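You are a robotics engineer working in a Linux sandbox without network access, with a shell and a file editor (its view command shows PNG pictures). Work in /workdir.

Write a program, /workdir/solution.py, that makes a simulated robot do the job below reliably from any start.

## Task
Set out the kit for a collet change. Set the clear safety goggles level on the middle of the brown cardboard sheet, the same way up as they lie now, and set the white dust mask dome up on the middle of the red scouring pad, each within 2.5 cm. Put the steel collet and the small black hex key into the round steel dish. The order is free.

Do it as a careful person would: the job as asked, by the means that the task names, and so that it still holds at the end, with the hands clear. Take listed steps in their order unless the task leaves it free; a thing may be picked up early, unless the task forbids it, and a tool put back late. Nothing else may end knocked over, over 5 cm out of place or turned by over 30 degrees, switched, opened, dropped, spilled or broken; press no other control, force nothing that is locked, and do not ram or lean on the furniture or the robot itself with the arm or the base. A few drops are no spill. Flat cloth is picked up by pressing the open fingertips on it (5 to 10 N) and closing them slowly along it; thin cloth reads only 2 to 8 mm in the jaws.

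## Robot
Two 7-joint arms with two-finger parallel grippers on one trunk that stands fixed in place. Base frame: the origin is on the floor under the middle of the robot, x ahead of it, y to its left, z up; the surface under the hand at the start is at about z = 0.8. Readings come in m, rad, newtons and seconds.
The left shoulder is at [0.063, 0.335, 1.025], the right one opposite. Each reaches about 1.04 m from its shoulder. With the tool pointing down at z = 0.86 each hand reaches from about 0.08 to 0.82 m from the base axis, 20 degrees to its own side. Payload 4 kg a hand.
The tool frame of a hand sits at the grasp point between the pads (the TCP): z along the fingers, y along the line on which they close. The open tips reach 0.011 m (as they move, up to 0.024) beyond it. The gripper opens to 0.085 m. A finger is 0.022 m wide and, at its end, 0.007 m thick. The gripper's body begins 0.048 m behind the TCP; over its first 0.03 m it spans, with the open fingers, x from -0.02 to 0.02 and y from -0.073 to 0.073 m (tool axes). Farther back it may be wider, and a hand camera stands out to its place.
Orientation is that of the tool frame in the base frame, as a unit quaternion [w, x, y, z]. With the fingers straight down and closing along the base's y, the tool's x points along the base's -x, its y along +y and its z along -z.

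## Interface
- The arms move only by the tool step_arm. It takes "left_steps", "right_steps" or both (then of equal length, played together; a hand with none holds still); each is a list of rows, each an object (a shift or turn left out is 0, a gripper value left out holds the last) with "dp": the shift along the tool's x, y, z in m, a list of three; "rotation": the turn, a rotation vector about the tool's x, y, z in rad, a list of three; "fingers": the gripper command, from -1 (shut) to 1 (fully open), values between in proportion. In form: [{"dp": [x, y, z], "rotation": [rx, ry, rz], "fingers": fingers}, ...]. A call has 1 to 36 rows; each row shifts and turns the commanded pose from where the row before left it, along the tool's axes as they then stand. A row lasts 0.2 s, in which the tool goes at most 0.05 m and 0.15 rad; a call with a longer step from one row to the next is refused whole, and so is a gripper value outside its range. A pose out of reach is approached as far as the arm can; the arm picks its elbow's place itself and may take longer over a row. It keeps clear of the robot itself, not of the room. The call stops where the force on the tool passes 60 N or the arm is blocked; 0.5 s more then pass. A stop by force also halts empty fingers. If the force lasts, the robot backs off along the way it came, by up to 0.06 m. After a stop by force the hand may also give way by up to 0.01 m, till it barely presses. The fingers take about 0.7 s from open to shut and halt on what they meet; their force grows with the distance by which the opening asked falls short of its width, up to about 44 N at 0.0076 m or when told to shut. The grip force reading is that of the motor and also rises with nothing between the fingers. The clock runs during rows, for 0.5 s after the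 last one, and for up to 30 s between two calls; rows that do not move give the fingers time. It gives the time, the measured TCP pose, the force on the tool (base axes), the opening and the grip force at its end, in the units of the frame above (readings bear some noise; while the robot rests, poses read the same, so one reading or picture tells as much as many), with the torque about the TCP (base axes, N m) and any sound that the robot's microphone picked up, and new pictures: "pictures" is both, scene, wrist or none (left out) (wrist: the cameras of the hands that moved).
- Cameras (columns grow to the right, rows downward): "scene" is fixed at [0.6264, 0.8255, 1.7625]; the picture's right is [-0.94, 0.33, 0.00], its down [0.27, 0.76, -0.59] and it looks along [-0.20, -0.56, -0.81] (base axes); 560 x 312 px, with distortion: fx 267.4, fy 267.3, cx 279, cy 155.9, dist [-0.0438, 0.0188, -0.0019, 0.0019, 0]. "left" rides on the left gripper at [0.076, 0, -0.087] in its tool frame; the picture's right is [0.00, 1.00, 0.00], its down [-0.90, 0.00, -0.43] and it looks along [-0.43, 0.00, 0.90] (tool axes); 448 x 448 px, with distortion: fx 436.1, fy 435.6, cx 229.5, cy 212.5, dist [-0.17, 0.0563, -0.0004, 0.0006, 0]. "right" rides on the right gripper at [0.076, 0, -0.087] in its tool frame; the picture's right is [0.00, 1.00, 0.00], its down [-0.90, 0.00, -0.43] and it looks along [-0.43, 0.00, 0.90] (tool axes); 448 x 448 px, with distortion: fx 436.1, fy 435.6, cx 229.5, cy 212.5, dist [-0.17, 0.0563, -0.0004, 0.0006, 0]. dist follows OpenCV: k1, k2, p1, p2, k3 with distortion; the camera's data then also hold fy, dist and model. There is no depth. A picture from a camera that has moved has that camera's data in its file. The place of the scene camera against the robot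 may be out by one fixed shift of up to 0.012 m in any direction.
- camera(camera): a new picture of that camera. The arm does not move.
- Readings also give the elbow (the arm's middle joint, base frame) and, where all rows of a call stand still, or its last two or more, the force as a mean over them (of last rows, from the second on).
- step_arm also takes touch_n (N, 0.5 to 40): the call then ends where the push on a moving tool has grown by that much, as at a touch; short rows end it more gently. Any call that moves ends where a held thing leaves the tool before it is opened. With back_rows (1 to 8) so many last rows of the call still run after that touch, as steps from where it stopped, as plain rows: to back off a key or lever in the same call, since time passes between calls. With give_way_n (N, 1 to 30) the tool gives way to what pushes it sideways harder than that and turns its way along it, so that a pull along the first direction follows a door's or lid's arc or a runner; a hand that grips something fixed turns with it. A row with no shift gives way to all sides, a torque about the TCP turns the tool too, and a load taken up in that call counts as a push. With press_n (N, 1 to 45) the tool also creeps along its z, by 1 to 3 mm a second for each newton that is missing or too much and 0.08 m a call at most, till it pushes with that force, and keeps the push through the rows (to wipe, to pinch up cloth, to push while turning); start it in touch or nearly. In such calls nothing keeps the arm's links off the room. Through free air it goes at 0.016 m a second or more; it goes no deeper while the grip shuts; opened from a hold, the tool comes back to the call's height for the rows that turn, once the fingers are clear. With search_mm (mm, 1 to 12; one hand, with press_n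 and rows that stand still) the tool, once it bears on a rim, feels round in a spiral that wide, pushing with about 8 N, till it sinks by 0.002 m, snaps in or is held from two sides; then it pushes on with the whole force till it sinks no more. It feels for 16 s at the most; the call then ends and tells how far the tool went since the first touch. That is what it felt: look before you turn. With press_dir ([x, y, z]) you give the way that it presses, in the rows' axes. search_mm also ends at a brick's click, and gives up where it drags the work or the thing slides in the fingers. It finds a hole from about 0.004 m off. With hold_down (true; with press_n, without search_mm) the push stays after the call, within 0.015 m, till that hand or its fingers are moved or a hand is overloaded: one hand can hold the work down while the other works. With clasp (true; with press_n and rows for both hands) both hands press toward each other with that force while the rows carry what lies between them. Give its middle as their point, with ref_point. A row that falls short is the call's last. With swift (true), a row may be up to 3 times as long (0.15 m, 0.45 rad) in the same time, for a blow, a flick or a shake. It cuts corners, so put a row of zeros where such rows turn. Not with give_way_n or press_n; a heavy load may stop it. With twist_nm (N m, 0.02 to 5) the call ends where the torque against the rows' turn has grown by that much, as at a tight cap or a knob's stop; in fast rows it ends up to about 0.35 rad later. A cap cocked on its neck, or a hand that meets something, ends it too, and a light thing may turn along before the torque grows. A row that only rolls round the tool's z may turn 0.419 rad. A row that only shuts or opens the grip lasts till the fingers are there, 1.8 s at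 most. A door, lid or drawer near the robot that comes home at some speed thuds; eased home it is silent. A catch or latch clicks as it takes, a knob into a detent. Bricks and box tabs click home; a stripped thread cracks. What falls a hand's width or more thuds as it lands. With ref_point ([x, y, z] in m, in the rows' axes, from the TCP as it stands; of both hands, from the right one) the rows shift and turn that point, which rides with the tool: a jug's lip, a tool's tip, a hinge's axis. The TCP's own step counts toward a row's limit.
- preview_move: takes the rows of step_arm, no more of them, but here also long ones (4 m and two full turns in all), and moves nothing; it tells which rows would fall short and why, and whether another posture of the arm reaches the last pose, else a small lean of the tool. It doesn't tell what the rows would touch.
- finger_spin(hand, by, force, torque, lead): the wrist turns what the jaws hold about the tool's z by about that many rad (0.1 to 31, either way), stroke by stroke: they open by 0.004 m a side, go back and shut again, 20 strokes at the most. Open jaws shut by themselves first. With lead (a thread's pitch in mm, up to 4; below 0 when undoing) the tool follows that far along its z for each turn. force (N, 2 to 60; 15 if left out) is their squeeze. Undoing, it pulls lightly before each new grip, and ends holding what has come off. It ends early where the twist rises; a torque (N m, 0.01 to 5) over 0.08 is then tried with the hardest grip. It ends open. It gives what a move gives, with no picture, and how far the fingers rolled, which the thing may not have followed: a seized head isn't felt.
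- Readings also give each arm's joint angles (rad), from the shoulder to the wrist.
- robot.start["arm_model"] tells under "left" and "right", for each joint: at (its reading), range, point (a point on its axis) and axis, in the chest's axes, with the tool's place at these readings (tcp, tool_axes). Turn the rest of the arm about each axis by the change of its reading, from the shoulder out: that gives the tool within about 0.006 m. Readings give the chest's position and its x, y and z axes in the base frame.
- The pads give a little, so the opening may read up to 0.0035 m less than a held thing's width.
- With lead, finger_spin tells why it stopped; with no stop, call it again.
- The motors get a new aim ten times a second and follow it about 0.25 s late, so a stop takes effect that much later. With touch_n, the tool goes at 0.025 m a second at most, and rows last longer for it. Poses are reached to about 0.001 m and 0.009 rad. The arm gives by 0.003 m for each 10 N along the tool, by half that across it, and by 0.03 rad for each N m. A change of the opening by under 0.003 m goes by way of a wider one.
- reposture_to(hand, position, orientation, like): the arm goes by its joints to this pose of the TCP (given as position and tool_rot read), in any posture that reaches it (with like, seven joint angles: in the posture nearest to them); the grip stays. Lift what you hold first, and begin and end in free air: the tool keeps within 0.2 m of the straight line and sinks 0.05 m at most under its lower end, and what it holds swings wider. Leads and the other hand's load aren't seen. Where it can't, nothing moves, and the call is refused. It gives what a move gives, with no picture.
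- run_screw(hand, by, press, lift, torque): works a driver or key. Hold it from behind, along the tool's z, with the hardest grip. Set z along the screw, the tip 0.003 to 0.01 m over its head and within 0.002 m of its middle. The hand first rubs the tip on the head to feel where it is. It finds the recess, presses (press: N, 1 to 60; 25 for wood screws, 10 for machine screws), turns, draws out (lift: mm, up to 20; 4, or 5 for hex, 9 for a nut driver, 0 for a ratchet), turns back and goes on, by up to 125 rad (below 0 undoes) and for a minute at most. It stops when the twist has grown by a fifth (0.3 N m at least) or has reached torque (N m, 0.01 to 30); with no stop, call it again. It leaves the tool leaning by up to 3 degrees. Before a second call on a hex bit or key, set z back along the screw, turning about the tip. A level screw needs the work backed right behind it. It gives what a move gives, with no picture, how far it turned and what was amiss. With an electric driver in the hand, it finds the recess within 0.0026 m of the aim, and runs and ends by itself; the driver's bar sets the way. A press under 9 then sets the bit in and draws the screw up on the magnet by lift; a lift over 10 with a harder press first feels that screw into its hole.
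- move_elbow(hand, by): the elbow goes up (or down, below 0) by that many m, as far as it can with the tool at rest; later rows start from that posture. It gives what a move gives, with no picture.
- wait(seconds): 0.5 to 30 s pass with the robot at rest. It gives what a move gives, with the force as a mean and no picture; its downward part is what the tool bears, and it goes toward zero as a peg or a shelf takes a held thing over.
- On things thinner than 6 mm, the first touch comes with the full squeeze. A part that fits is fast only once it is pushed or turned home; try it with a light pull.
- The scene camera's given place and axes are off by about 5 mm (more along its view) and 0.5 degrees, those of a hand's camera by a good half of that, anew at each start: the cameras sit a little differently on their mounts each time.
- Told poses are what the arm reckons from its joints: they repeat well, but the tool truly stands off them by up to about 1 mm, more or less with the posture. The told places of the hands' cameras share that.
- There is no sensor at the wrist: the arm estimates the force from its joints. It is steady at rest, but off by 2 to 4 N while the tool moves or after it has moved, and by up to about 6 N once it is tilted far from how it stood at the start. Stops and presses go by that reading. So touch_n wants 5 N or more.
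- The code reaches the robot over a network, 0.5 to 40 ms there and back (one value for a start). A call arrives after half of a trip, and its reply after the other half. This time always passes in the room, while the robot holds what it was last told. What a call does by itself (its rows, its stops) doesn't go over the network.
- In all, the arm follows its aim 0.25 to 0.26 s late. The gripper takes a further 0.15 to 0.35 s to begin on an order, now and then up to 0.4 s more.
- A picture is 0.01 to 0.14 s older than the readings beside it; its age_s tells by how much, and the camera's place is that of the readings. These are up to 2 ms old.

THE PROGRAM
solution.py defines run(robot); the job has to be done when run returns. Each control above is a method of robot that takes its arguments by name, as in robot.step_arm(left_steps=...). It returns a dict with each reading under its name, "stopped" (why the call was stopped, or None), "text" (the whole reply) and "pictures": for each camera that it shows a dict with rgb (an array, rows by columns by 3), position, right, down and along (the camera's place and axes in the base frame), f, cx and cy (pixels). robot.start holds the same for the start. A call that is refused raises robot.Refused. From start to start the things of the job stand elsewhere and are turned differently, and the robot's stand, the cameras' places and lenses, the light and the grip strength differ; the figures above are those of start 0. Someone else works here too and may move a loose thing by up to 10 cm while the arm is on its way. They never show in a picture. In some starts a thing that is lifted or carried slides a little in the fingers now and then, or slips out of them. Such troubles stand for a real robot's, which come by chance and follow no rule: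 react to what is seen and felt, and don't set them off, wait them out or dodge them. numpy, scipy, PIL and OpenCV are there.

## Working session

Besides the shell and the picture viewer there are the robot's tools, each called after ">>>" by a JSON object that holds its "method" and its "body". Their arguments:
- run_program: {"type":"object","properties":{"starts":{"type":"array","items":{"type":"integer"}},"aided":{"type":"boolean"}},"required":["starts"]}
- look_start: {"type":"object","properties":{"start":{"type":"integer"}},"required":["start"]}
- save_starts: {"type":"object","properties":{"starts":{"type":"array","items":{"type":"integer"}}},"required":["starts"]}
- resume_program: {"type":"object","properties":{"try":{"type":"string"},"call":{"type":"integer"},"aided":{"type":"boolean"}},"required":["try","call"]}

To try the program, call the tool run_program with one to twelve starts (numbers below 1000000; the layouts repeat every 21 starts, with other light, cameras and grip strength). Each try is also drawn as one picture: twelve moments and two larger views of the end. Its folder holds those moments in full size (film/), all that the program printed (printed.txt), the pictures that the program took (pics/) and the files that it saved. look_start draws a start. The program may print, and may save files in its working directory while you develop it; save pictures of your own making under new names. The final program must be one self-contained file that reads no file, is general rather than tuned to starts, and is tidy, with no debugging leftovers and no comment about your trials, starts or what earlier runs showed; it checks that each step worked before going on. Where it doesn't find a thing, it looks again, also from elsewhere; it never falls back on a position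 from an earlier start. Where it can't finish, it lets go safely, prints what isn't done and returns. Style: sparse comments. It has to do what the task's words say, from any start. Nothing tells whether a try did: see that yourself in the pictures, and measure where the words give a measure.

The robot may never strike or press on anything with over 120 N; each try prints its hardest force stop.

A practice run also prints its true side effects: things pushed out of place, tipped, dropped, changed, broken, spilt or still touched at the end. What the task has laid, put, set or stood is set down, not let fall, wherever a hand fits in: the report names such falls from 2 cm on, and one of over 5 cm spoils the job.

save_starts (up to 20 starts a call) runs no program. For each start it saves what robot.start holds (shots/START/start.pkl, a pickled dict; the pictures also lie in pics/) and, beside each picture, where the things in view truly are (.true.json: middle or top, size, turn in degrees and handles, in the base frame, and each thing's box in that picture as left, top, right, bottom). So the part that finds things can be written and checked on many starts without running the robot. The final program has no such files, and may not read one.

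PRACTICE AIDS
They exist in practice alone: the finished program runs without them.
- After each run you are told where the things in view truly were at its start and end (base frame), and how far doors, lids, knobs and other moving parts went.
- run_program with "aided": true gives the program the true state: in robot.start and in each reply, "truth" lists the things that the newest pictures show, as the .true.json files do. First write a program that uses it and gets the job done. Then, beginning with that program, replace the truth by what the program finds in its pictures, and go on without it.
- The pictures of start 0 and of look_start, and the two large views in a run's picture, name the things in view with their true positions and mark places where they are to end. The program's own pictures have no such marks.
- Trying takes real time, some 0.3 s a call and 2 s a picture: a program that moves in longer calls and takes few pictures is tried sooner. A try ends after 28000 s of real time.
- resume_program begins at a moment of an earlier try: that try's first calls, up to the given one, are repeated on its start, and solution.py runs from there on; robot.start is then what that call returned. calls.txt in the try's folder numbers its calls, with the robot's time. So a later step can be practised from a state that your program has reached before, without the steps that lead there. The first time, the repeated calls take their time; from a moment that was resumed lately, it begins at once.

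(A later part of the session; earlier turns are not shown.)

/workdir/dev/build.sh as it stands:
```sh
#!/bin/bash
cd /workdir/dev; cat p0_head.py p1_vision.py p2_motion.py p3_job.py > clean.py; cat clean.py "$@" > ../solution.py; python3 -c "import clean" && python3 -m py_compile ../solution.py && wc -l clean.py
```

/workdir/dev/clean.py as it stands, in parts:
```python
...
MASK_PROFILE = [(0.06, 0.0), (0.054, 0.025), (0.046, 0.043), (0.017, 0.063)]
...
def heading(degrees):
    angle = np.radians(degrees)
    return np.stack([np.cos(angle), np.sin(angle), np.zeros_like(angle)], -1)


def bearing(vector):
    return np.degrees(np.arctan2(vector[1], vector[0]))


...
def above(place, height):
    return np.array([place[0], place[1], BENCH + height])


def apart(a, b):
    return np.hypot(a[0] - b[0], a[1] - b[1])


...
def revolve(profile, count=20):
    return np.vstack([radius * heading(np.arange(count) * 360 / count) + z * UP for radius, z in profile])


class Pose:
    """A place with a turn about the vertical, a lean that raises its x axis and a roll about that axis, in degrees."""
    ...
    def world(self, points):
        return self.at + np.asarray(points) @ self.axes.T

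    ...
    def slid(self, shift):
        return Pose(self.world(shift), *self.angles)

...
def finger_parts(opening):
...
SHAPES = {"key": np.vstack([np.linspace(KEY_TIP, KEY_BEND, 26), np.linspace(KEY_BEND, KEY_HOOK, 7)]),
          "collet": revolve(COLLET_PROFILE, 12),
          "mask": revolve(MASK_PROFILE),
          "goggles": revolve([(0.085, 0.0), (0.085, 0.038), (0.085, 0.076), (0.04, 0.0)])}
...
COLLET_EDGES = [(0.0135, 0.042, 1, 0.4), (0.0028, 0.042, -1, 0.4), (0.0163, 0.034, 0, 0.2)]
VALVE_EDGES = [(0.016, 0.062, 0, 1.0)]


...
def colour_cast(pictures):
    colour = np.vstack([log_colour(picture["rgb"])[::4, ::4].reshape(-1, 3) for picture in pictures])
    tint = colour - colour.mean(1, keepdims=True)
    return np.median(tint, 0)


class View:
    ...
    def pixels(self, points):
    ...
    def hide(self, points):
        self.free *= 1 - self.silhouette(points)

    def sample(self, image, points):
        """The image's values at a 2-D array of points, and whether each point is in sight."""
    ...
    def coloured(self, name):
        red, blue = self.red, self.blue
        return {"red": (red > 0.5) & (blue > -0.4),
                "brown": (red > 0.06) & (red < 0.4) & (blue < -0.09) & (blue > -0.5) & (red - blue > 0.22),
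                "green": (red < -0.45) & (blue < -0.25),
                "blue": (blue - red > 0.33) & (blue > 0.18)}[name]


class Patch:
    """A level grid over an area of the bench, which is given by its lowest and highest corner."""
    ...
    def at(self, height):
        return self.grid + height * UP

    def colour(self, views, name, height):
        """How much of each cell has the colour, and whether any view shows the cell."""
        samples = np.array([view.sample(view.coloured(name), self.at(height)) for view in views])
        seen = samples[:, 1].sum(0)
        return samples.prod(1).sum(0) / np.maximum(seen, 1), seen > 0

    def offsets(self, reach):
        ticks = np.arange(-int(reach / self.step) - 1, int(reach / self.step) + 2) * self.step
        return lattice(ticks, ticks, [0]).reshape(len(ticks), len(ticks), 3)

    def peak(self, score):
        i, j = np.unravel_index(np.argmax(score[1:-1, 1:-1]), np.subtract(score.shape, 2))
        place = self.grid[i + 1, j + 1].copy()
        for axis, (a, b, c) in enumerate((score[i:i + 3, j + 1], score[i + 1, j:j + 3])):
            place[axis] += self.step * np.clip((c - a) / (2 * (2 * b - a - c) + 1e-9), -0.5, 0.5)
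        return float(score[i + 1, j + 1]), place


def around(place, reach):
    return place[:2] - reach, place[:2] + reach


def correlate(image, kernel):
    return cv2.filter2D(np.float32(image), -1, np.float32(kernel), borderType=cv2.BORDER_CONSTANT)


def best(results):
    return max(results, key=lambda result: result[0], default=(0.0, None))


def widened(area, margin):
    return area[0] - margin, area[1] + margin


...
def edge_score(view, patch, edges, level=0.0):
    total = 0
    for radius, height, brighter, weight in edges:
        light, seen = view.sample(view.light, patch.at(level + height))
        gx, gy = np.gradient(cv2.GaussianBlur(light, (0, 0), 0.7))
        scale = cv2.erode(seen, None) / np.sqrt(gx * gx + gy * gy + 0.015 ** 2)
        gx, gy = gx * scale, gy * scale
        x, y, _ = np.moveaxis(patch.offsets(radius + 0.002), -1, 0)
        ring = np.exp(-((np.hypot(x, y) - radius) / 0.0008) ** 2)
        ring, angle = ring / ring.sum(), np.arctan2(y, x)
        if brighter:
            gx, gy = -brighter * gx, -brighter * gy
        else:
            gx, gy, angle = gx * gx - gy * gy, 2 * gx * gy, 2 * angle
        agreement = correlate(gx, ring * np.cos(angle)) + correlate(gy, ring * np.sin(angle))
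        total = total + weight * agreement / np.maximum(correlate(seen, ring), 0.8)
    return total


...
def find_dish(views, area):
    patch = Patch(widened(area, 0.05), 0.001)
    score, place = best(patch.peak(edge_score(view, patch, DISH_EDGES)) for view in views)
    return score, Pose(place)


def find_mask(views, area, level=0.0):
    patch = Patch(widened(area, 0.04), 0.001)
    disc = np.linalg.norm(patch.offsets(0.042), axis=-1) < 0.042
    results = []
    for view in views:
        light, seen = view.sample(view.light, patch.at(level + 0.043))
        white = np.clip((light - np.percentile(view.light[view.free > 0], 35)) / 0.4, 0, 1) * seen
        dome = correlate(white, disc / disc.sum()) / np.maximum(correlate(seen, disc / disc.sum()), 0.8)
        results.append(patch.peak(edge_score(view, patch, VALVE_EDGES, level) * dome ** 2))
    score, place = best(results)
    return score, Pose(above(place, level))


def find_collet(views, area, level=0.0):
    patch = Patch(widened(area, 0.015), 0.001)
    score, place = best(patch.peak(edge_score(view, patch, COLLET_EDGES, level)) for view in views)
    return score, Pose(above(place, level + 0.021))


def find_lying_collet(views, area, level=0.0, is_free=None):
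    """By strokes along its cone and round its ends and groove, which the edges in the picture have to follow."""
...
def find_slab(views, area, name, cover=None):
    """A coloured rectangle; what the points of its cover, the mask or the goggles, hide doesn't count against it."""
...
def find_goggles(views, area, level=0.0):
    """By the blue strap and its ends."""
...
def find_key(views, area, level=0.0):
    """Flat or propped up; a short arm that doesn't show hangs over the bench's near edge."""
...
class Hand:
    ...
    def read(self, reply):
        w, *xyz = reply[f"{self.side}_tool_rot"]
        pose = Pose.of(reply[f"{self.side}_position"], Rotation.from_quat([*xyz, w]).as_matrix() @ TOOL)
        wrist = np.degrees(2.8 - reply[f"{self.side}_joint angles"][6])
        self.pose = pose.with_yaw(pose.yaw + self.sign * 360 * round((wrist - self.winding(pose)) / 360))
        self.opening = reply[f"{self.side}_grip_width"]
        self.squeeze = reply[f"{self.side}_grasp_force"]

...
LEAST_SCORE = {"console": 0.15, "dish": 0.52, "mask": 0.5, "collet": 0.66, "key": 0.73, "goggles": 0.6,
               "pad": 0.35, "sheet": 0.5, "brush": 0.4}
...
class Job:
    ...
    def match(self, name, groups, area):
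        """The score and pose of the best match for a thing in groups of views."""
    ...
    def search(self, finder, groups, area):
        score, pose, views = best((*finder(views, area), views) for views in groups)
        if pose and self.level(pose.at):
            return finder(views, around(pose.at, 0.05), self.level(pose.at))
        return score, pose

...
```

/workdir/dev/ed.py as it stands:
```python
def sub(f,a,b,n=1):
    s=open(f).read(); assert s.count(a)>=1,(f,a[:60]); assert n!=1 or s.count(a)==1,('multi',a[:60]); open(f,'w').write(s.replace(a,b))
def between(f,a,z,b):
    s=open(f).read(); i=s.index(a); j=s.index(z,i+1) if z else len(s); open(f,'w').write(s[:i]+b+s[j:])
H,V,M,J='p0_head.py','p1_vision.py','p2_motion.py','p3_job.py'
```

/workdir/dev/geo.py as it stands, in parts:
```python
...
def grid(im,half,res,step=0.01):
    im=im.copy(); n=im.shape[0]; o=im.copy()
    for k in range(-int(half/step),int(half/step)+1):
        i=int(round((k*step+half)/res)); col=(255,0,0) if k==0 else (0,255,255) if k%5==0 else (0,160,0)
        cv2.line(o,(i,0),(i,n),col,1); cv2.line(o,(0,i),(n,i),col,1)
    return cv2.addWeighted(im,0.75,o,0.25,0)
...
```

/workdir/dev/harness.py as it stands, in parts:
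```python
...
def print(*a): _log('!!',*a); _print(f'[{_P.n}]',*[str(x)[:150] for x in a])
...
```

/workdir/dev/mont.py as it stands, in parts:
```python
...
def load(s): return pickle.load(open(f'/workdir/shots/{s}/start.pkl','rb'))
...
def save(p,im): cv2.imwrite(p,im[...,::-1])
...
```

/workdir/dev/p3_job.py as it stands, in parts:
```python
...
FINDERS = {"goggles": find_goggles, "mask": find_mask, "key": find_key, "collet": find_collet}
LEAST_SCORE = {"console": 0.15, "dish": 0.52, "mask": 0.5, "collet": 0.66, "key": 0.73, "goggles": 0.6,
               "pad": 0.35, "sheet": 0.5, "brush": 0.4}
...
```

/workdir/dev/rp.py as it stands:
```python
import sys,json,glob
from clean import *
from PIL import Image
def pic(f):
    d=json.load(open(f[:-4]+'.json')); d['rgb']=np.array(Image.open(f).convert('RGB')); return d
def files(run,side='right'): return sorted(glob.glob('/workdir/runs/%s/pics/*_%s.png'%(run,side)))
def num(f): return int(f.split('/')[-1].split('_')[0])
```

View /workdir/view/a.png

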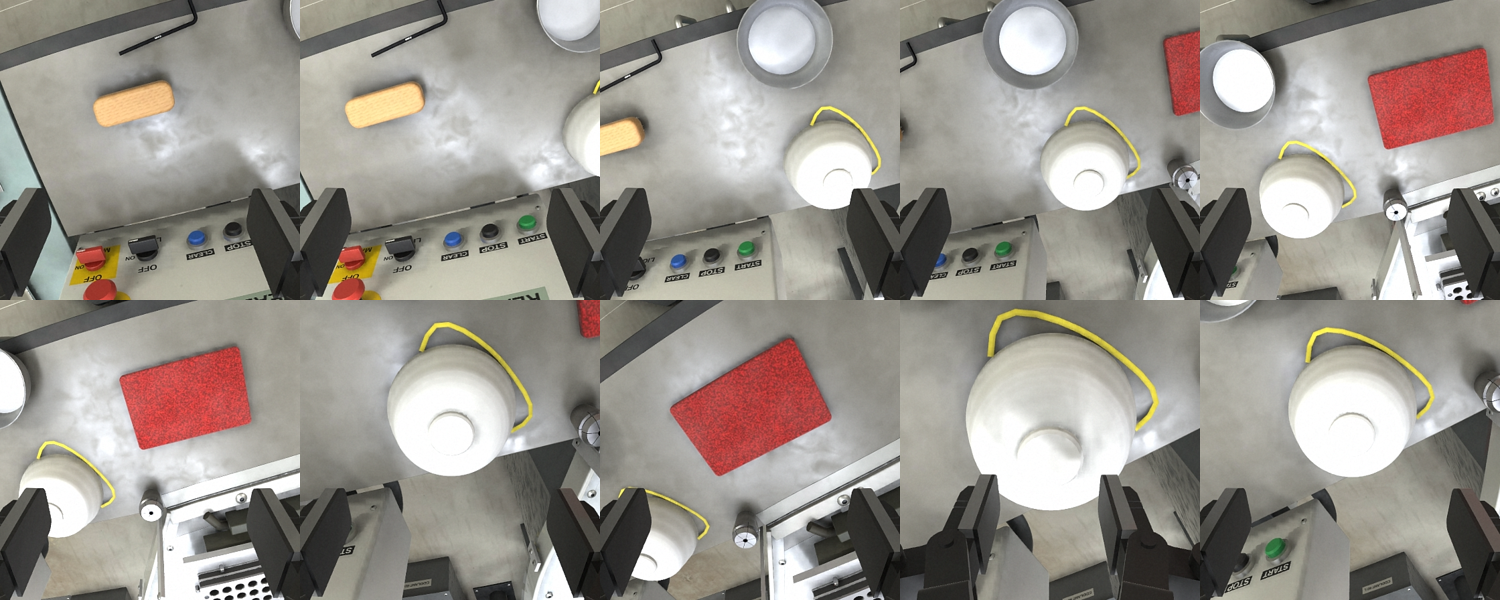

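```bash
cd /workdir/dev; cat > t16.py <<'EOF'
# margins of the finders under changed exposure
import sys,glob,pickle,warnings; warnings.simplefilter('ignore')
from clean import *
N={'mask':'dust mask','key':'four millimetre hex key','collet':'steel collet','goggles':'safety goggles','dish':'weighing dish','pad':'scouring pad','sheet':'cardboard sheet'}
def expose(p,level):
    if not level: return p
    g=level/np.median(p['rgb']); return dict(p,rgb=np.clip(p['rgb']*g,0,255).astype(np.uint8))
def closeups(run):
    import re
    S=pickle.load(open(run+'/shots.pkl','rb')); L=open(run+'/log.txt').read().split('\n'); pics=[]; out=[]; last=None
    for l in L:
        m=re.search(r'pic#(\d+) (\S*)',l)
        if m: pics.append((int(m[1]),m[2])); last=None; continue
        m=re.match(r'\s+find_(\w+) (\w+) ',l)
        if m and pics and last is None and 'look_closely' in pics[-1][1] and m[2] in N:
            n=m[2]; last=n; k=2 if n in('key','collet','dish') else 1
            out.append((n,[S[i] for i,_ in pics[-k:]]))
    return out
def evaluate(n,shots,level):
    T=shots[-1]['truth']; c=np.array(T[N[n]]['centre']); V=[]
    for s in shots:
        pose=Pose(*s['pose']); v=View(expose(s['pic'],level),pose.axes@s['shift'],s['cast'])
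        for part in finger_parts(s['opening']): v.hide(pose.world(part))
        V.append(v)
    px=V[0].pixels(c)
    if np.abs(px-224).max()>120: return None
    A=around(c,0.06); near=lambda m: N[m] in T and apart(c,T[N[m]]['centre'])<0.04
    if n=='mask': s,p=find_mask(V,A,0.009*near('pad')); c=c-0.0035*heading(T[N[n]]['yaw']+90)
    elif n=='goggles': s,p=find_goggles(V,A,0.005*near('sheet'))
    elif n=='dish': s,p=find_dish(V,A)
    elif n=='collet':
        if T[N[n]]['tilt']>20: return None
        s,p=find_collet(V,A,0.004*near('dish'))
    elif n=='key': s,p=find_key(V,A,0.004*near('dish')); p=p and p.slid((-0.001,-0.0118,0))
    else:
        g={'pad':'mask','sheet':'goggles'}[n]; s,p=find_slab(V,A,n,Pose(above(T[N[g]]['centre'],0.007)).world(SHAPES[g]) if N[g] in T else None)
    return s,(apart(p.at,c)*1000 if p else 99)
if __name__=='__main__':
    runs=sorted(glob.glob('/workdir/runs/01[89]_*')+glob.glob('/workdir/runs/020_*')); levels=list(map(int,sys.argv[1].split(','))); names=sys.argv[2].split(',') if len(sys.argv)>2 else list(N)
    R={}
    for run in runs:
        C=closeups(run)
        for n in names:
            c=[x for m,x in C if m==n]
            for shots in (c[0],c[-1]):
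                for lv in levels:
                    r=evaluate(n,shots,lv)
                    if r: R.setdefault((n,lv),[]).append((*r,run[-2:]))
    for (n,lv),r in sorted(R.items()):
        s=np.array([x[0] for x in r]); e=np.array([x[1] for x in r])
        print(n,lv,'n',len(r),'least',LEAST_SCORE[n],'low',np.sort(s)[:5].round(2),'med %.2f'%np.median(s),'err',np.sort(e)[-3:].round(0),flush=True)
EOF
python3 - <<'EOF'
from rp import *
o=[]
for run in sorted(glob.glob('/workdir/runs/0[12]*')):
    for side in('left','right'):
        F=files(run.split('/')[-1],side)[:7]
        if len(F)>3: o.append((int(np.median([np.median(pic(f)['rgb']) for f in F])),run.split('start')[-1]+side[0]))
o=sorted(set(o)); print(len(o),o[:6],o[len(o)//2],o[-8:])
EOF
export OMP_NUM_THREADS=1; (timeout 560 python3 t16.py 0,170 > a.txt 2>&1 & timeout 560 python3 t16.py 55,190 > b.txt 2>&1; wait); cat a.txt b.txt | sort -k1,1 -k2,2n
```

```text
149 [(70, '50l'), (77, '103l'), (77, '2r'), (78, '55r'), (79, '118r'), (79, '7l')] (97, '103r') [(111, '54r'), (112, '106r'), (112, '47l'), (114, '1r'), (114, '46r'), (114, '4l'), (127, '119r'), (154, '115r')]
collet 0 n 42 least 0.66 low [0.71 0.78 0.81 0.85 0.85] med 0.90 err [2. 2. 3.]
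collet 55 n 42 least 0.66 low [0.71 0.78 0.81 0.85 0.85] med 0.90 err [2. 2. 3.]
collet 170 n 42 least 0.66 low [0.72 0.78 0.78 0.82 0.82] med 0.90 err [2. 2. 3.]
collet 190 n 42 least 0.66 low [0.72 0.77 0.79 0.82 0.82] med 0.89 err [2. 2. 3.]
dish 0 n 44 least 0.52 low [0.72 0.81 0.82 0.84 0.85] med 0.89 err [2. 3. 4.]
dish 55 n 44 least 0.52 low [0.72 0.81 0.82 0.84 0.85] med 0.89 err [2. 3. 4.]
dish 170 n 44 least 0.52 low [0.73 0.79 0.82 0.82 0.83] med 0.88 err [3. 3. 4.]
dish 190 n 44 least 0.52 low [0.73 0.78 0.81 0.82 0.82] med 0.88 err [2. 3. 3.]
goggles 0 n 44 least 0.6 low [0.8  0.82 0.82 0.82 0.82] med 0.90 err [3. 4. 5.]
goggles 55 n 44 least 0.6 low [0.79 0.81 0.81 0.81 0.81] med 0.90 err [3. 4. 5.]
goggles 170 n 44 least 0.6 low [0.81 0.82 0.83 0.83 0.83] med 0.90 err [3. 4. 5.]
goggles 190 n 44 least 0.6 low [0.81 0.82 0.83 0.83 0.83] med 0.90 err [3. 4. 5.]
key 0 n 43 least 0.73 low [0.77 0.78 0.79 0.8  0.81] med 0.93 err [3. 3. 3.]
key 55 n 43 least 0.73 low [0.73 0.79 0.8  0.81 0.81] med 0.93 err [3. 3. 4.]
key 170 n 43 least 0.73 low [0.64 0.7  0.77 0.78 0.79] med 0.93 err [ 6. 12. 15.]
key 190 n 43 least 0.73 low [0.68 0.7  0.76 0.77 0.77] med 0.93 err [ 3. 10. 12.]
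mask 0 n 44 least 0.5 low [0.84 0.86 0.87 0.87 0.87] med 0.90 err [3. 3. 3.]
mask 55 n 44 least 0.5 low [0.84 0.85 0.86 0.86 0.87] med 0.89 err [3. 3. 3.]
mask 170 n 44 least 0.5 low [0.15 0.15 0.2  0.21 0.21] med 0.27 err [ 5.  6. 35.]
mask 190 n 44 least 0.5 low [0.09 0.09 0.09 0.09 0.09] med 0.12 err [59. 70. 79.]
pad 0 n 44 least 0.35 low [0.52 0.53 0.57 0.62 0.66] med 0.82 err [3. 3. 3.]
pad 55 n 44 least 0.35 low [0.53 0.53 0.56 0.62 0.65] med 0.82 err [3. 3. 3.]
pad 170 n 44 least 0.35 low [0.52 0.54 0.58 0.63 0.66] med 0.82 err [3. 3. 3.]
pad 190 n 44 least 0.35 low [0.52 0.54 0.58 0.63 0.66] med 0.82 err [3. 3. 3.]
sheet 0 n 44 least 0.5 low [0.89 0.89 0.89 0.89 0.89] med 0.90 err [3. 4. 4.]
sheet 55 n 44 least 0.5 low [0.89 0.89 0.89 0.89 0.89] med 0.90 err [3. 3. 4.]
sheet 170 n 44 least 0.5 low [0.89 0.89 0.89 0.89 0.89] med 0.90 err [3. 4. 4.]
sheet 190 n 44 least 0.5 low [0.88 0.89 0.89 0.89 0.89] med 0.90 err [3. 4. 4.]
```

```bash
cd /workdir/dev; cat > e14.py <<'EOF'
from ed import *
sub(V,'''VALVE_EDGES = [(0.016, 0.062, 0, 1.0)]
''','''MASK_EDGES = [(0.058, 0.016, 1, 1.0)]
VALVE_EDGES = [(0.016, 0.062, 0, 1.0)]
''')
sub(V,'''patch.offsets(radius + 0.002), -1, 0)
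        ring = np.exp(-((np.hypot(x, y) - radius) / 0.0008) ** 2)''','''patch.offsets(radius + 2 * patch.step), -1, 0)
        ring = np.exp(-((np.hypot(x, y) - radius) / (0.8 * patch.step)) ** 2)''')
sub(V,'''                "green": (red''','''                "yellow": (np.abs(red) < 0.2) & (blue < -0.55),
                "green": (red''')
between(V,'def find_mask(','def find_collet(','''def find_mask(views, area, level=0.0):
    """By the white dome and the yellow strap; the valve on top refines the place unless glare washes it out."""
    patch = Patch(widened(area, 0.07), 0.003)
    radius = np.linalg.norm(patch.offsets(0.085), axis=-1)
    disc = (radius < 0.046) / (radius < 0.046).sum()
    strap = correlate(patch.colour(views, "yellow", level + 0.01)[0], radius < 0.085).clip(0, 10) / 10
    results = []
    for view in views:
        light, seen = view.sample(view.light, patch.at(level + 0.03))
        white = np.clip((light - np.percentile(view.light[view.free > 0], 25)) / 0.35, 0, 1) * seen
        dome = correlate(white, disc) / np.maximum(correlate(seen, disc), 0.8)
        results.append((*patch.peak(edge_score(view, patch, MASK_EDGES, level) * dome * (0.6 + 0.4 * strap)), view))
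    score, place, view = best(results)
    top = Patch(around(place, 0.035), 0.001)
    astray = np.linalg.norm(top.grid - place, axis=-1) / 0.025
    _, place = top.peak(edge_score(view, top, VALVE_EDGES, level) - astray ** 2)
    return score, Pose(above(place, level))


''')
EOF
python3 e14.py; grep -c "def find_collet" p1_vision.py; cat p0_head.py p1_vision.py p2_motion.py p3_job.py > clean.py
cat > t17.py <<'EOF'
from t16 import *
runs=sorted(glob.glob('/workdir/runs/01[89]_*')+glob.glob('/workdir/runs/020_*'))
for lv in map(int,sys.argv[1].split(',')):
    R={}; F=[]
    for run in runs:
        for i,s in enumerate(pickle.load(open(run+'/shots.pkl','rb'))):
            T=s['truth']
            if len(s['load']) or N['mask'] not in T: continue
            pose=Pose(*s['pose']); v=View(expose(s['pic'],lv),pose.axes@s['shift'],s['cast'])
            for part in finger_parts(s['opening']): v.hide(pose.world(part))
            t=T[N['mask']]; c=np.array(t['centre'])-0.0035*heading(t['yaw']+90); G=np.array(T['green start button']['centre'][:2])
            if np.abs(v.pixels(c)-224).max()<130:
                sc,p=find_mask([v],around(c,0.015 if 'confirm' in s['where'] else 0.1),c[2]-0.832 if c[2]>.836 else 0)
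                R.setdefault('confirm' if 'confirm' in s['where'] else 'survey' if 'survey' in s['where'] else 'close',[]).append((sc,apart(p.at,c)*1000))
            if i<14 or i%2:
                v.hide(Pose(above(c,0)).world(SHAPES['mask'])); A=around(v.eye+v.axes[2]*0.3,0.2)
                sc,p=find_mask([v],(np.maximum(A[0],G+[-.3,-.28]),np.minimum(A[1],G+[-.024,.55]))); F.append((round(sc,2),run[-2:],i,min(N,key=lambda m: apart(p.at,T[N[m]]['centre']) if N[m] in T else 9)))
    for k,r in R.items():
        r=np.array(r); print(lv,k,len(r),'low',np.sort(r[:,0])[:5].round(2),'med %.2f'%np.median(r[:,0]),'err',np.sort(r[:,1])[-4:].round(0),'med %.1f'%np.median(r[:,1]))
    print(lv,'false',sorted(F)[-4:],flush=True)
EOF
export OMP_NUM_THREADS=1; (timeout 560 python3 t17.py 0,55 > a.txt 2>&1 & timeout 560 python3 t17.py 165,190 > b.txt 2>&1; wait); cat a.txt b.txt
```

```text
1
0 survey 65 low [0.78 0.79 0.8  0.81 0.82] med 0.91 err [3. 3. 3. 3.] med 1.4
0 close 127 low [0.63 0.64 0.75 0.75 0.77] med 0.95 err [ 4. 14. 15. 15.] med 1.7
0 confirm 24 low [0.82 0.82 0.83 0.84 0.84] med 0.86 err [ 7.  7.  7. 20.] med 1.5
0 false [(0.64, '54', 9, 'mask'), (0.65, '54', 0, 'mask'), (0.66, '50', 0, 'mask'), (0.7, '61', 9, 'collet')]
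55 survey 65 low [0.77 0.79 0.8  0.81 0.82] med 0.91 err [3. 3. 3. 3.] med 1.4
55 close 127 low [0.63 0.64 0.73 0.74 0.75] med 0.94 err [ 4. 14. 15. 15.] med 1.7
55 confirm 24 low [0.82 0.82 0.83 0.83 0.83] med 0.86 err [ 7.  7.  7. 20.] med 1.5
55 false [(0.64, '45', 9, 'dish'), (0.65, '54', 0, 'mask'), (0.66, '50', 0, 'mask'), (0.7, '61', 9, 'collet')]
165 survey 65 low [0.51 0.53 0.57 0.62 0.64] med 0.86 err [18. 18. 20. 20.] med 2.2
165 close 127 low [0.47 0.58 0.61 0.64 0.66] med 0.92 err [16. 16. 17. 17.] med 1.7
165 confirm 24 low [0.81 0.81 0.81 0.82 0.82] med 0.85 err [19. 20. 20. 20.] med 2.3
165 false [(0.6, '61', 0, 'collet'), (0.62, '46', 0, 'collet'), (0.64, '57', 10, 'pad'), (0.66, '50', 0, 'mask')]
190 survey 65 low [0.33 0.33 0.34 0.36 0.37] med 0.58 err [18. 19. 19. 20.] med 4.7
190 close 127 low [0.34 0.36 0.48 0.49 0.5 ] med 0.88 err [15. 17. 17. 17.] med 1.9
190 confirm 24 low [0.71 0.72 0.73 0.74 0.75] med 0.79 err [18. 19. 19. 20.] med 2.6
190 false [(0.56, '49', 25, 'dish'), (0.56, '59', 0, 'key'), (0.56, '74', 0, 'dish'), (0.57, '61', 0, 'collet')]
```

```bash
cd /workdir/dev; cat > t18.py <<'EOF'
from t16 import *
from PIL import Image
runs=sorted(glob.glob('/workdir/runs/01[89]_*')+glob.glob('/workdir/runs/020_*'))
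D=[]
for run in runs:
    for i,s in enumerate(pickle.load(open(run+'/shots.pkl','rb'))):
        T=s['truth']
        if len(s['load']) or N['mask'] not in T: continue
        t=T[N['mask']]; c=np.array(t['centre'])-0.0035*heading(t['yaw']+90)
        pose=Pose(*s['pose']); v=View(s['pic'],pose.axes@s['shift'],s['cast'])
        if np.abs(v.pixels(c)-224).max()>130: continue
        for part in finger_parts(s['opening']): v.hide(pose.world(part))
        D.append((v,c,t['yaw'],c[2]-0.832 if c[2]>.836 else 0,'confirm' if 'confirm' in s['where'] else 'far',run[-2:],i,s))
for r,h in ((0.058,0.016),(0.058,0.01),(0.061,0.01),(0.061,0.016),(0.056,0.02),(0.059,0.02)):
    o=[]
    for kind in('far','confirm'):
        E=[]
        for v,c,yaw,lv,k,*_ in D:
            if k!=kind: continue
            P=Patch(around(c,0.1),0.003); sc,p=P.peak(edge_score(v,P,[(r,h,1,1)],lv)); e=(p-c)*1000; d=bearing(v.eye-c)
            E.append((sc,e@heading(d),e@heading(yaw),e@heading(yaw+90),np.hypot(*e[:2])))
        E=np.array(E); o.append('%s sc %.2f/%.2f mean %s sd %s max %.0f'%(kind,E[:,0].min(),np.median(E[:,0]),E[:,1:4].mean(0).round(1),E[:,1:4].std(0).round(1),E[:,4].max()))
    print(r,h,*o)
W=Image.new('RGB',(1200,600)); n=0
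for v,c,yaw,lv,k,run,i,s in D:
    sc,p=find_mask([v],around(c,0.1),lv)
    if apart(p.at,c)>0.01:
        im=s['pic']['rgb'].copy()
        for q in v.pixels(p.world(revolve([(0.016,0.062),(0.058,0.016)]))): cv2.circle(im,tuple(int(x) for x in q),2,(255,0,0),-1)
        W.paste(Image.fromarray(im).resize((300,300)),(n%4*300,0)); n+=1
for n,(run,i) in enumerate((('020_start61',9),('019_start50',0),('019_start54',9),('018_start45',9))):
    s=pickle.load(open('/workdir/runs/%s/shots.pkl'%run,'rb'))[i]; W.paste(Image.fromarray(s['pic']['rgb']).resize((300,300)),(n*300,300))
W.save('/workdir/view/a.png')
EOF
python3 t18.py
```

```text
0.058 0.016 far sc 0.66/0.94 mean [-4.4  0.7  1. ] sd [3.8 3.8 4.7] max 30 confirm sc 0.83/0.87 mean [-10.3   2.7   2.3] sd [3.3 7.9 6.7] max 16
0.058 0.01 far sc 0.71/0.94 mean [-7.4  1.1  1.1] sd [5.1 6.1 6.8] max 35 confirm sc 0.81/0.89 mean [-17.2   4.    3.3] sd [ 1.  12.1 11.3] max 19
0.061 0.01 far sc 0.64/0.88 mean [-6.6  1.   1.3] sd [3.8 4.8 6.1] max 24 confirm sc 0.84/0.86 mean [-11.3   3.    2.8] sd [2.3 7.9 7.6] max 20
0.061 0.016 far sc 0.54/0.79 mean [-4.7  0.7  1.5] sd [5.5 5.7 5.4] max 39 confirm sc 0.74/0.80 mean [-8.3  2.5  2.6] sd [1.7 5.3 6.3] max 13
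0.056 0.02 far sc 0.70/0.95 mean [-3.1  0.5  0.9] sd [4.1 3.6 4. ] max 26 confirm sc 0.82/0.88 mean [-11.2   2.8   1.9] sd [2.  8.3 7.2] max 14
0.059 0.02 far sc 0.65/0.87 mean [-2.3  0.4  0.9] sd [2.8 2.4 3.2] max 14 confirm sc 0.77/0.83 mean [-6.2  1.7  2. ] sd [1.5 3.9 4.8] max 9
```

View /workdir/view/a.png

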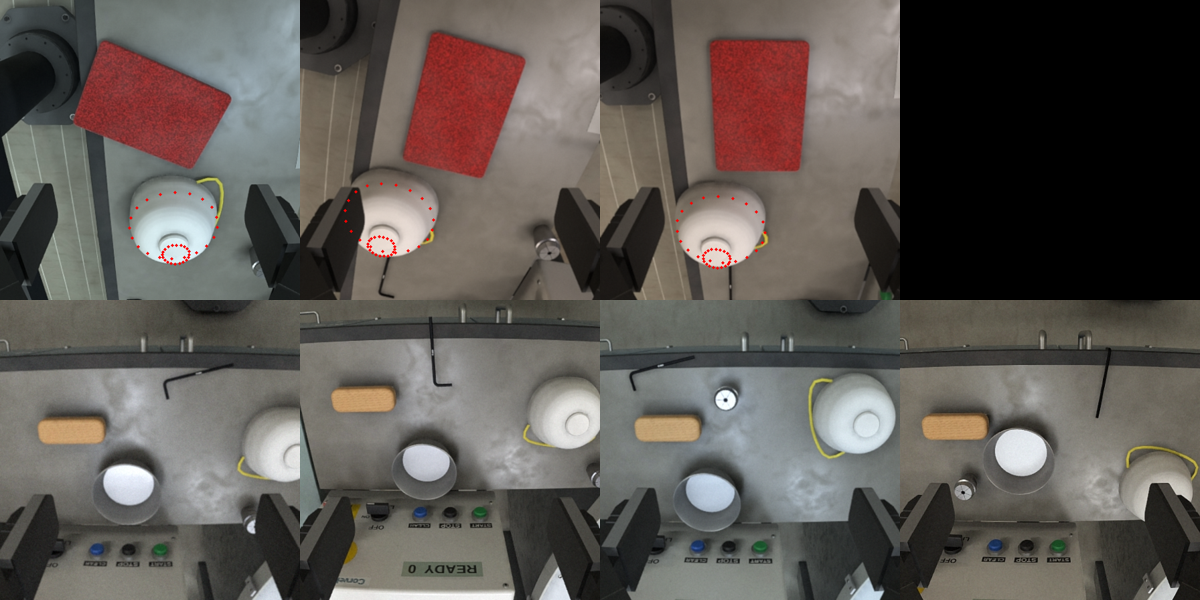

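```bash
cd /workdir/dev; cat > e15.py <<'EOF'
from ed import *
sub(V,'''MASK_EDGES = [(0.058, 0.016, 1, 1.0)]
''','')
sub(V,'''patch.offsets(radius + 2 * patch.step), -1, 0)
        ring = np.exp(-((np.hypot(x, y) - radius) / (0.8 * patch.step)) ** 2)''','''patch.offsets(radius + 0.002), -1, 0)
        ring = np.exp(-((np.hypot(x, y) - radius) / 0.0008) ** 2)''')
sub(V,'''                "yellow": (np.abs(red) < 0.2) & (blue < -0.55),
''','')
between(V,'def find_mask(','def find_collet(','''def dome_score(view, grid):
    """How sharply a white dome at each place of a grid stands out along its outline."""
    outward = revolve([(1, 0)], 24)
    rays = grid.reshape(-1, 1, 1, 3) + revolve(MASK_PROFILE, 24).reshape(-1, 24, 3) - view.eye
    farthest = np.argmax((rays * outward).sum(-1, keepdims=True) / -rays[..., 2:], 1)
    outline = view.eye + np.take_along_axis(rays, farthest[:, None], 1)[:, 0]
    inside, _ = view.sample(view.light, outline - GAP * outward)
    outside, seen = view.sample(view.light, outline + GAP * outward)
    white = np.clip((inside - np.percentile(view.light[view.free > 0], 25)) / 0.2, 0, 1)
    contrast = np.clip((inside - outside) / FULL, 0, 1) * white * seen
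    return (contrast.mean(1) / np.maximum(seen.mean(1), 0.75)).reshape(grid.shape[:2])


GAP, FULL = 0.004, 0.25


def find_mask(views, area, level=0.0):
    """By its outline; the valve on top refines the place unless glare washes it out."""
    coarse = Patch(widened(area, 0.01), 0.003)
    score, place, view = best((*coarse.peak(dome_score(view, coarse.at(level))), view) for view in views)
    fine = Patch(around(place, 0.026), 0.001)
    _, place = fine.peak(dome_score(view, fine.at(level)) + edge_score(view, fine, VALVE_EDGES, level))
    return score, Pose(above(place, level))


''')
EOF
python3 e15.py; cat p0_head.py p1_vision.py p2_motion.py p3_job.py > clean.py
export OMP_NUM_THREADS=1; (timeout 560 python3 t17.py 0,55 > a.txt 2>&1 & timeout 560 python3 t17.py 165,190 > b.txt 2>&1; wait); cat a.txt b.txt
```

```text
0 survey 65 low [0.66 0.67 0.67 0.68 0.7 ] med 0.87 err [3. 3. 3. 4.] med 1.4
0 close 127 low [0.8  0.83 0.83 0.84 0.85] med 0.97 err [4. 4. 4. 4.] med 1.8
0 confirm 24 low [0.73 0.8  0.82 0.86 0.88] med 0.95 err [3. 3. 6. 7.] med 1.4
0 false [(0.74, '44', 25, 'mask'), (0.74, '55', 39, 'key'), (0.74, '56', 21, 'mask'), (0.79, '44', 27, 'mask')]
55 survey 65 low [0.65 0.66 0.67 0.68 0.69] med 0.86 err [3. 3. 3. 4.] med 1.4
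55 close 127 low [0.8  0.82 0.82 0.83 0.83] med 0.96 err [4. 4. 4. 4.] med 1.8
55 confirm 24 low [0.72 0.78 0.8  0.85 0.86] med 0.94 err [3. 3. 6. 7.] med 1.4
55 false [(0.73, '44', 25, 'mask'), (0.74, '55', 39, 'key'), (0.74, '56', 21, 'mask'), (0.78, '44', 27, 'mask')]
165 survey 65 low [0.5  0.51 0.52 0.53 0.54] med 0.79 err [ 9. 10. 10. 11.] med 5.6
165 close 127 low [0.64 0.65 0.73 0.79 0.8 ] med 0.95 err [8. 8. 8. 9.] med 1.5
165 confirm 24 low [0.74 0.81 0.81 0.87 0.88] med 0.94 err [2. 3. 5. 5.] med 1.6
165 false [(0.74, '44', 25, 'mask'), (0.74, '55', 39, 'key'), (0.74, '56', 21, 'mask'), (0.79, '44', 27, 'mask')]
190 survey 65 low [0.37 0.38 0.39 0.39 0.39] med 0.66 err [ 10.  11.  11. 121.] med 6.1
190 close 127 low [0.45 0.47 0.63 0.65 0.66] med 0.87 err [9. 9. 9. 9.] med 3.3
190 confirm 24 low [0.69 0.72 0.75 0.75 0.8 ] med 0.87 err [7. 7. 7. 8.] med 2.5
190 false [(0.72, '60', 23, 'pad'), (0.72, '62', 55, 'mask'), (0.74, '44', 23, 'mask'), (0.77, '44', 27, 'mask')]
```

```bash
cd /workdir/dev; python3 - <<'EOF'
from ed import *
sub(V,'''    inside, _ = view.sample(view.light, outline - GAP * outward)
    outside, seen = view.sample(view.light, outline + GAP * outward)
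''','''    samples = np.array([view.sample(view.light, outline + gap * outward) for gap in (-GAP, GAP)])
    (inside, outside), seen = samples[:, 0], samples[:, 1].prod(0)
''')
s=open('t17.py').read()
s=s.replace("else 9)))","else 9),tuple(p.at.round(3))))").replace("print(lv,'false',sorted(F)[-4:],flush=True)","""print(lv,'false',[f[:4] for f in sorted(F)[-4:]],flush=True)
    if lv==0:
        from PIL import Image
        W=Image.new('RGB',(1500,250))
        for n,f in enumerate(sorted(F)[-6:]):
            s=pickle.load(open([r for r in runs if r[-2:]==f[1]][0]+'/shots.pkl','rb'))[f[2]]; im=s['pic']['rgb'].copy()
            for q in View(s['pic']).pixels(np.array(f[4])+revolve([(0.06,0),(0.046,0.043)])): cv2.circle(im,tuple(int(x) for x in q),2,(255,0,0),-1)
            W.paste(Image.fromarray(im).resize((250,250)),(n*250,0))
        W.save('/workdir/view/a.png')""")
open('t17.py','w').write(s)
EOF
cat p0_head.py p1_vision.py p2_motion.py p3_job.py > clean.py
export OMP_NUM_THREADS=1; (timeout 560 python3 t17.py 0 > a.txt 2>&1 & timeout 560 python3 t17.py 175 > b.txt 2>&1; wait); cat a.txt b.txt
```

```text
0 survey 65 low [0.66 0.67 0.67 0.68 0.7 ] med 0.86 err [3. 3. 3. 4.] med 1.4
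0 close 127 low [0.8  0.83 0.83 0.84 0.85] med 0.97 err [4. 4. 4. 4.] med 1.8
0 confirm 24 low [0.72 0.8  0.81 0.86 0.88] med 0.95 err [3. 3. 6. 7.] med 1.4
0 false [(0.69, '51', 5, 'goggles'), (0.69, '74', 9, 'dish'), (0.71, '49', 15, 'goggles'), (0.74, '55', 39, 'key')]
175 survey 65 low [0.45 0.45 0.47 0.47 0.47] med 0.74 err [10. 10. 11. 11.] med 5.9
175 close 127 low [0.56 0.58 0.69 0.73 0.76] med 0.93 err [8. 8. 8. 9.] med 2.1
175 confirm 24 low [0.72 0.78 0.79 0.86 0.86] med 0.92 err [5. 6. 6. 8.] med 1.8
175 false [(0.66, '53', 51, 'dish'), (0.69, '49', 15, 'goggles'), (0.69, '74', 9, 'dish'), (0.73, '55', 39, 'key')]
```

View /workdir/view/a.png

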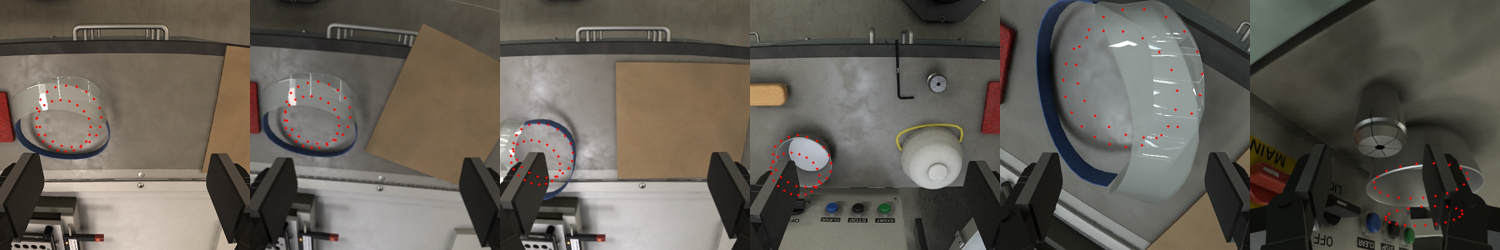

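```bash
cd /workdir/dev; cat > e16.py <<'EOF'
from ed import *
sub(V,'''                "green": (red''','''                "yellow": (np.abs(red) < 0.2) & (blue < -0.55),
                "green": (red''')
between(V,'def dome_score(','def find_collet(','''def dome_score(view, grid):
    """How sharply a white dome at each place of a grid stands out along its outline."""
    places, outward = grid.reshape(-1, 1, 3), revolve([(1, 0)], 24)
    rays = places[:, None] + revolve(MASK_PROFILE, 24).reshape(-1, 24, 3) - view.eye
    farthest = np.argmax((rays * outward).sum(-1, keepdims=True) / -rays[..., 2:], 1)
    outline = view.eye + np.take_along_axis(rays, farthest[:, None], 1)[:, 0]
    rings = [places + revolve([(0.034, 0.051)], 24), outline - 0.004 * outward, outline + 0.004 * outward]
    (top, inside, outside), seen = np.stack([view.sample(view.light, ring) for ring in rings], 1)
    white = np.clip((top - np.percentile(view.light[view.free > 0], 25)) / 0.35, 0, 1)
    contrast = np.clip((inside - outside) / 0.25, 0, 1) * white * seen.all(0)
    return (contrast.mean(1) / np.maximum(seen.all(0).mean(1), 0.75)).reshape(grid.shape[:2])


def find_mask(views, area, level=0.0):
    """By its outline and yellow strap; the valve on top refines the place unless glare washes it out."""
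    coarse = Patch(widened(area, 0.07), 0.004)
    nearby = np.linalg.norm(coarse.offsets(0.085), axis=-1) < 0.085
    strap = np.interp(correlate(coarse.colour(views, "yellow", level + 0.01)[0], nearby), (0, 6), (0.6, 1))
    score, place, view = best((*coarse.peak(strap * dome_score(view, coarse.at(level))), view) for view in views)
    fine = Patch(around(place, 0.026), 0.001)
    _, place = fine.peak(dome_score(view, fine.at(level)) + edge_score(view, fine, VALVE_EDGES, level))
    return score, Pose(above(place, level))


''')
EOF
python3 e16.py; cat p0_head.py p1_vision.py p2_motion.py p3_job.py > clean.py; grep -c "GAP" clean.py
export OMP_NUM_THREADS=1; (timeout 560 python3 t17.py 0 > a.txt 2>&1 & timeout 560 python3 t17.py 175 > b.txt 2>&1; wait); cat a.txt b.txt; python3 t16.py 0,55,155,170,190 mask; python3 - <<'EOF'
from rp import *
import time
R=files('022_start115'); cast=colour_cast([pic(f) for f in R[:5]]); t=time.time()
print([(num(f),round(s,2),q.at.round(3)[:2].tolist()) for f in R if num(f) in(93,102,112,117,121,126) for s,q in [find_mask([View(pic(f),cast=cast)],around(np.array([0.53,-0.1]),0.13))]],time.time()-t)
EOF
```

```text
0
0 survey 65 low [0.58 0.61 0.61 0.63 0.64] med 0.82 err [3. 3. 3. 4.] med 1.4
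0 close 127 low [0.66 0.76 0.78 0.8  0.85] med 0.97 err [4. 4. 4. 4.] med 1.8
0 confirm 24 low [0.79 0.8  0.86 0.87 0.89] med 0.96 err [3. 4. 6. 7.] med 1.5
0 false [(0.5, '46', 11, 'mask'), (0.5, '48', 0, 'mask'), (0.5, '55', 10, 'mask'), (0.51, '62', 9, 'mask')]
175 survey 65 low [0.26 0.26 0.28 0.28 0.3 ] med 0.68 err [10. 10. 11. 11.] med 6.0
175 close 127 low [0.32 0.4  0.47 0.55 0.69] med 0.93 err [8. 8. 8. 9.] med 1.9
175 confirm 24 low [0.76 0.79 0.82 0.86 0.88] med 0.95 err [4. 4. 5. 7.] med 1.8
175 false [(0.45, '43', 55, 'dish'), (0.46, '48', 0, 'mask'), (0.46, '57', 25, 'dish'), (0.47, '52', 11, 'collet')]
mask 0 n 44 least 0.5 low [0.88 0.88 0.88 0.89 0.89] med 0.97 err [3. 3. 3.]
mask 55 n 44 least 0.5 low [0.87 0.87 0.88 0.89 0.89] med 0.97 err [3. 3. 3.]
mask 155 n 44 least 0.5 low [0.84 0.87 0.88 0.88 0.88] med 0.97 err [3. 3. 3.]
mask 170 n 44 least 0.5 low [0.78 0.8  0.81 0.82 0.83] med 0.93 err [6. 6. 7.]
mask 190 n 44 least 0.5 low [0.65 0.69 0.69 0.7  0.71] med 0.84 err [7. 8. 8.]
[(93, 0.78, [0.559, -0.104]), (102, 0.82, [0.559, -0.103]), (112, 0.85, [0.557, -0.102]), (117, 0.91, [0.558, -0.103]), (121, 0.74, [0.558, -0.103]), (126, 0.91, [0.558, -0.102])] 0.8652300834655762
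```

```bash
cd /workdir/dev; python3 - <<'EOF'
from ed import *
sub(J,'"mask": 0.5, "collet": 0.66','"mask": 0.58, "collet": 0.66')
s=open('t16.py').read()
s=s.replace("    g=level/np","    if level==1: return dict(p,rgb=cv2.GaussianBlur(p['rgb'],(0,0),1.6))\n    if level==2: return dict(p,rgb=np.clip(p['rgb']+np.random.default_rng(0).normal(size=p['rgb'].shape)*8,0,255).astype(np.uint8))\n    g=level/np")
open('t16.py','w').write(s)
EOF
./build.sh; export OMP_NUM_THREADS=1; (timeout 560 python3 t16.py 1 > a.txt 2>&1 & timeout 560 python3 t16.py 2 > b.txt 2>&1; wait); cat a.txt b.txt | sort
python3 - <<'EOF'
from rp import *
from PIL import ImageDraw
W=Image.new('RGB',(1540,660))
for row,run in enumerate(('022_start115','022_start118','022_start112')):
    R=files(run); near=[f for f in R if pic(f)['position'][2]<0.992 and pic(f)['position'][1]<(0.2 if row==0 else -0.15)][-6:]
    F=near+[R[-4]]
    for i,f in enumerate(F):
        im=Image.fromarray(pic(f)['rgb']).resize((220,220)); ImageDraw.Draw(im).text((3,3),str(num(f)),fill='yellow'); W.paste(im,(i*220,row*220))
W.save('/workdir/view/a.png')
EOF
```

```text
1279 clean.py
collet 1 n 42 least 0.66 low [0.69 0.77 0.79 0.86 0.86] med 0.91 err [2. 2. 3.]
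collet 2 n 42 least 0.66 low [0.7  0.78 0.8  0.85 0.85] med 0.90 err [2. 2. 3.]
dish 1 n 44 least 0.52 low [0.69 0.81 0.82 0.84 0.84] med 0.89 err [3. 4. 4.]
dish 2 n 44 least 0.52 low [0.71 0.81 0.81 0.84 0.84] med 0.89 err [2. 3. 4.]
goggles 1 n 44 least 0.6 low [0.62 0.64 0.64 0.65 0.65] med 0.84 err [4. 4. 5.]
goggles 2 n 44 least 0.6 low [0.78 0.81 0.81 0.81 0.81] med 0.89 err [3. 4. 5.]
key 1 n 43 least 0.73 low [0.74 0.8  0.81 0.81 0.82] med 0.92 err [3. 3. 3.]
key 2 n 43 least 0.73 low [0.71 0.73 0.74 0.74 0.74] med 0.83 err [ 4.  4. 16.]
mask 1 n 44 least 0.58 low [0.88 0.88 0.88 0.88 0.89] med 0.97 err [3. 3. 3.]
mask 2 n 44 least 0.58 low [0.88 0.88 0.89 0.89 0.89] med 0.97 err [3. 3. 3.]
pad 1 n 44 least 0.35 low [0.48 0.49 0.53 0.58 0.6 ] med 0.81 err [3. 3. 3.]
pad 2 n 44 least 0.35 low [0.51 0.54 0.58 0.62 0.65] med 0.82 err [3. 3. 3.]
sheet 1 n 44 least 0.5 low [0.89 0.89 0.89 0.89 0.89] med 0.90 err [3. 4. 4.]
sheet 2 n 44 least 0.5 low [0.72 0.73 0.76 0.76 0.77] med 0.85 err [3. 4. 4.]
```

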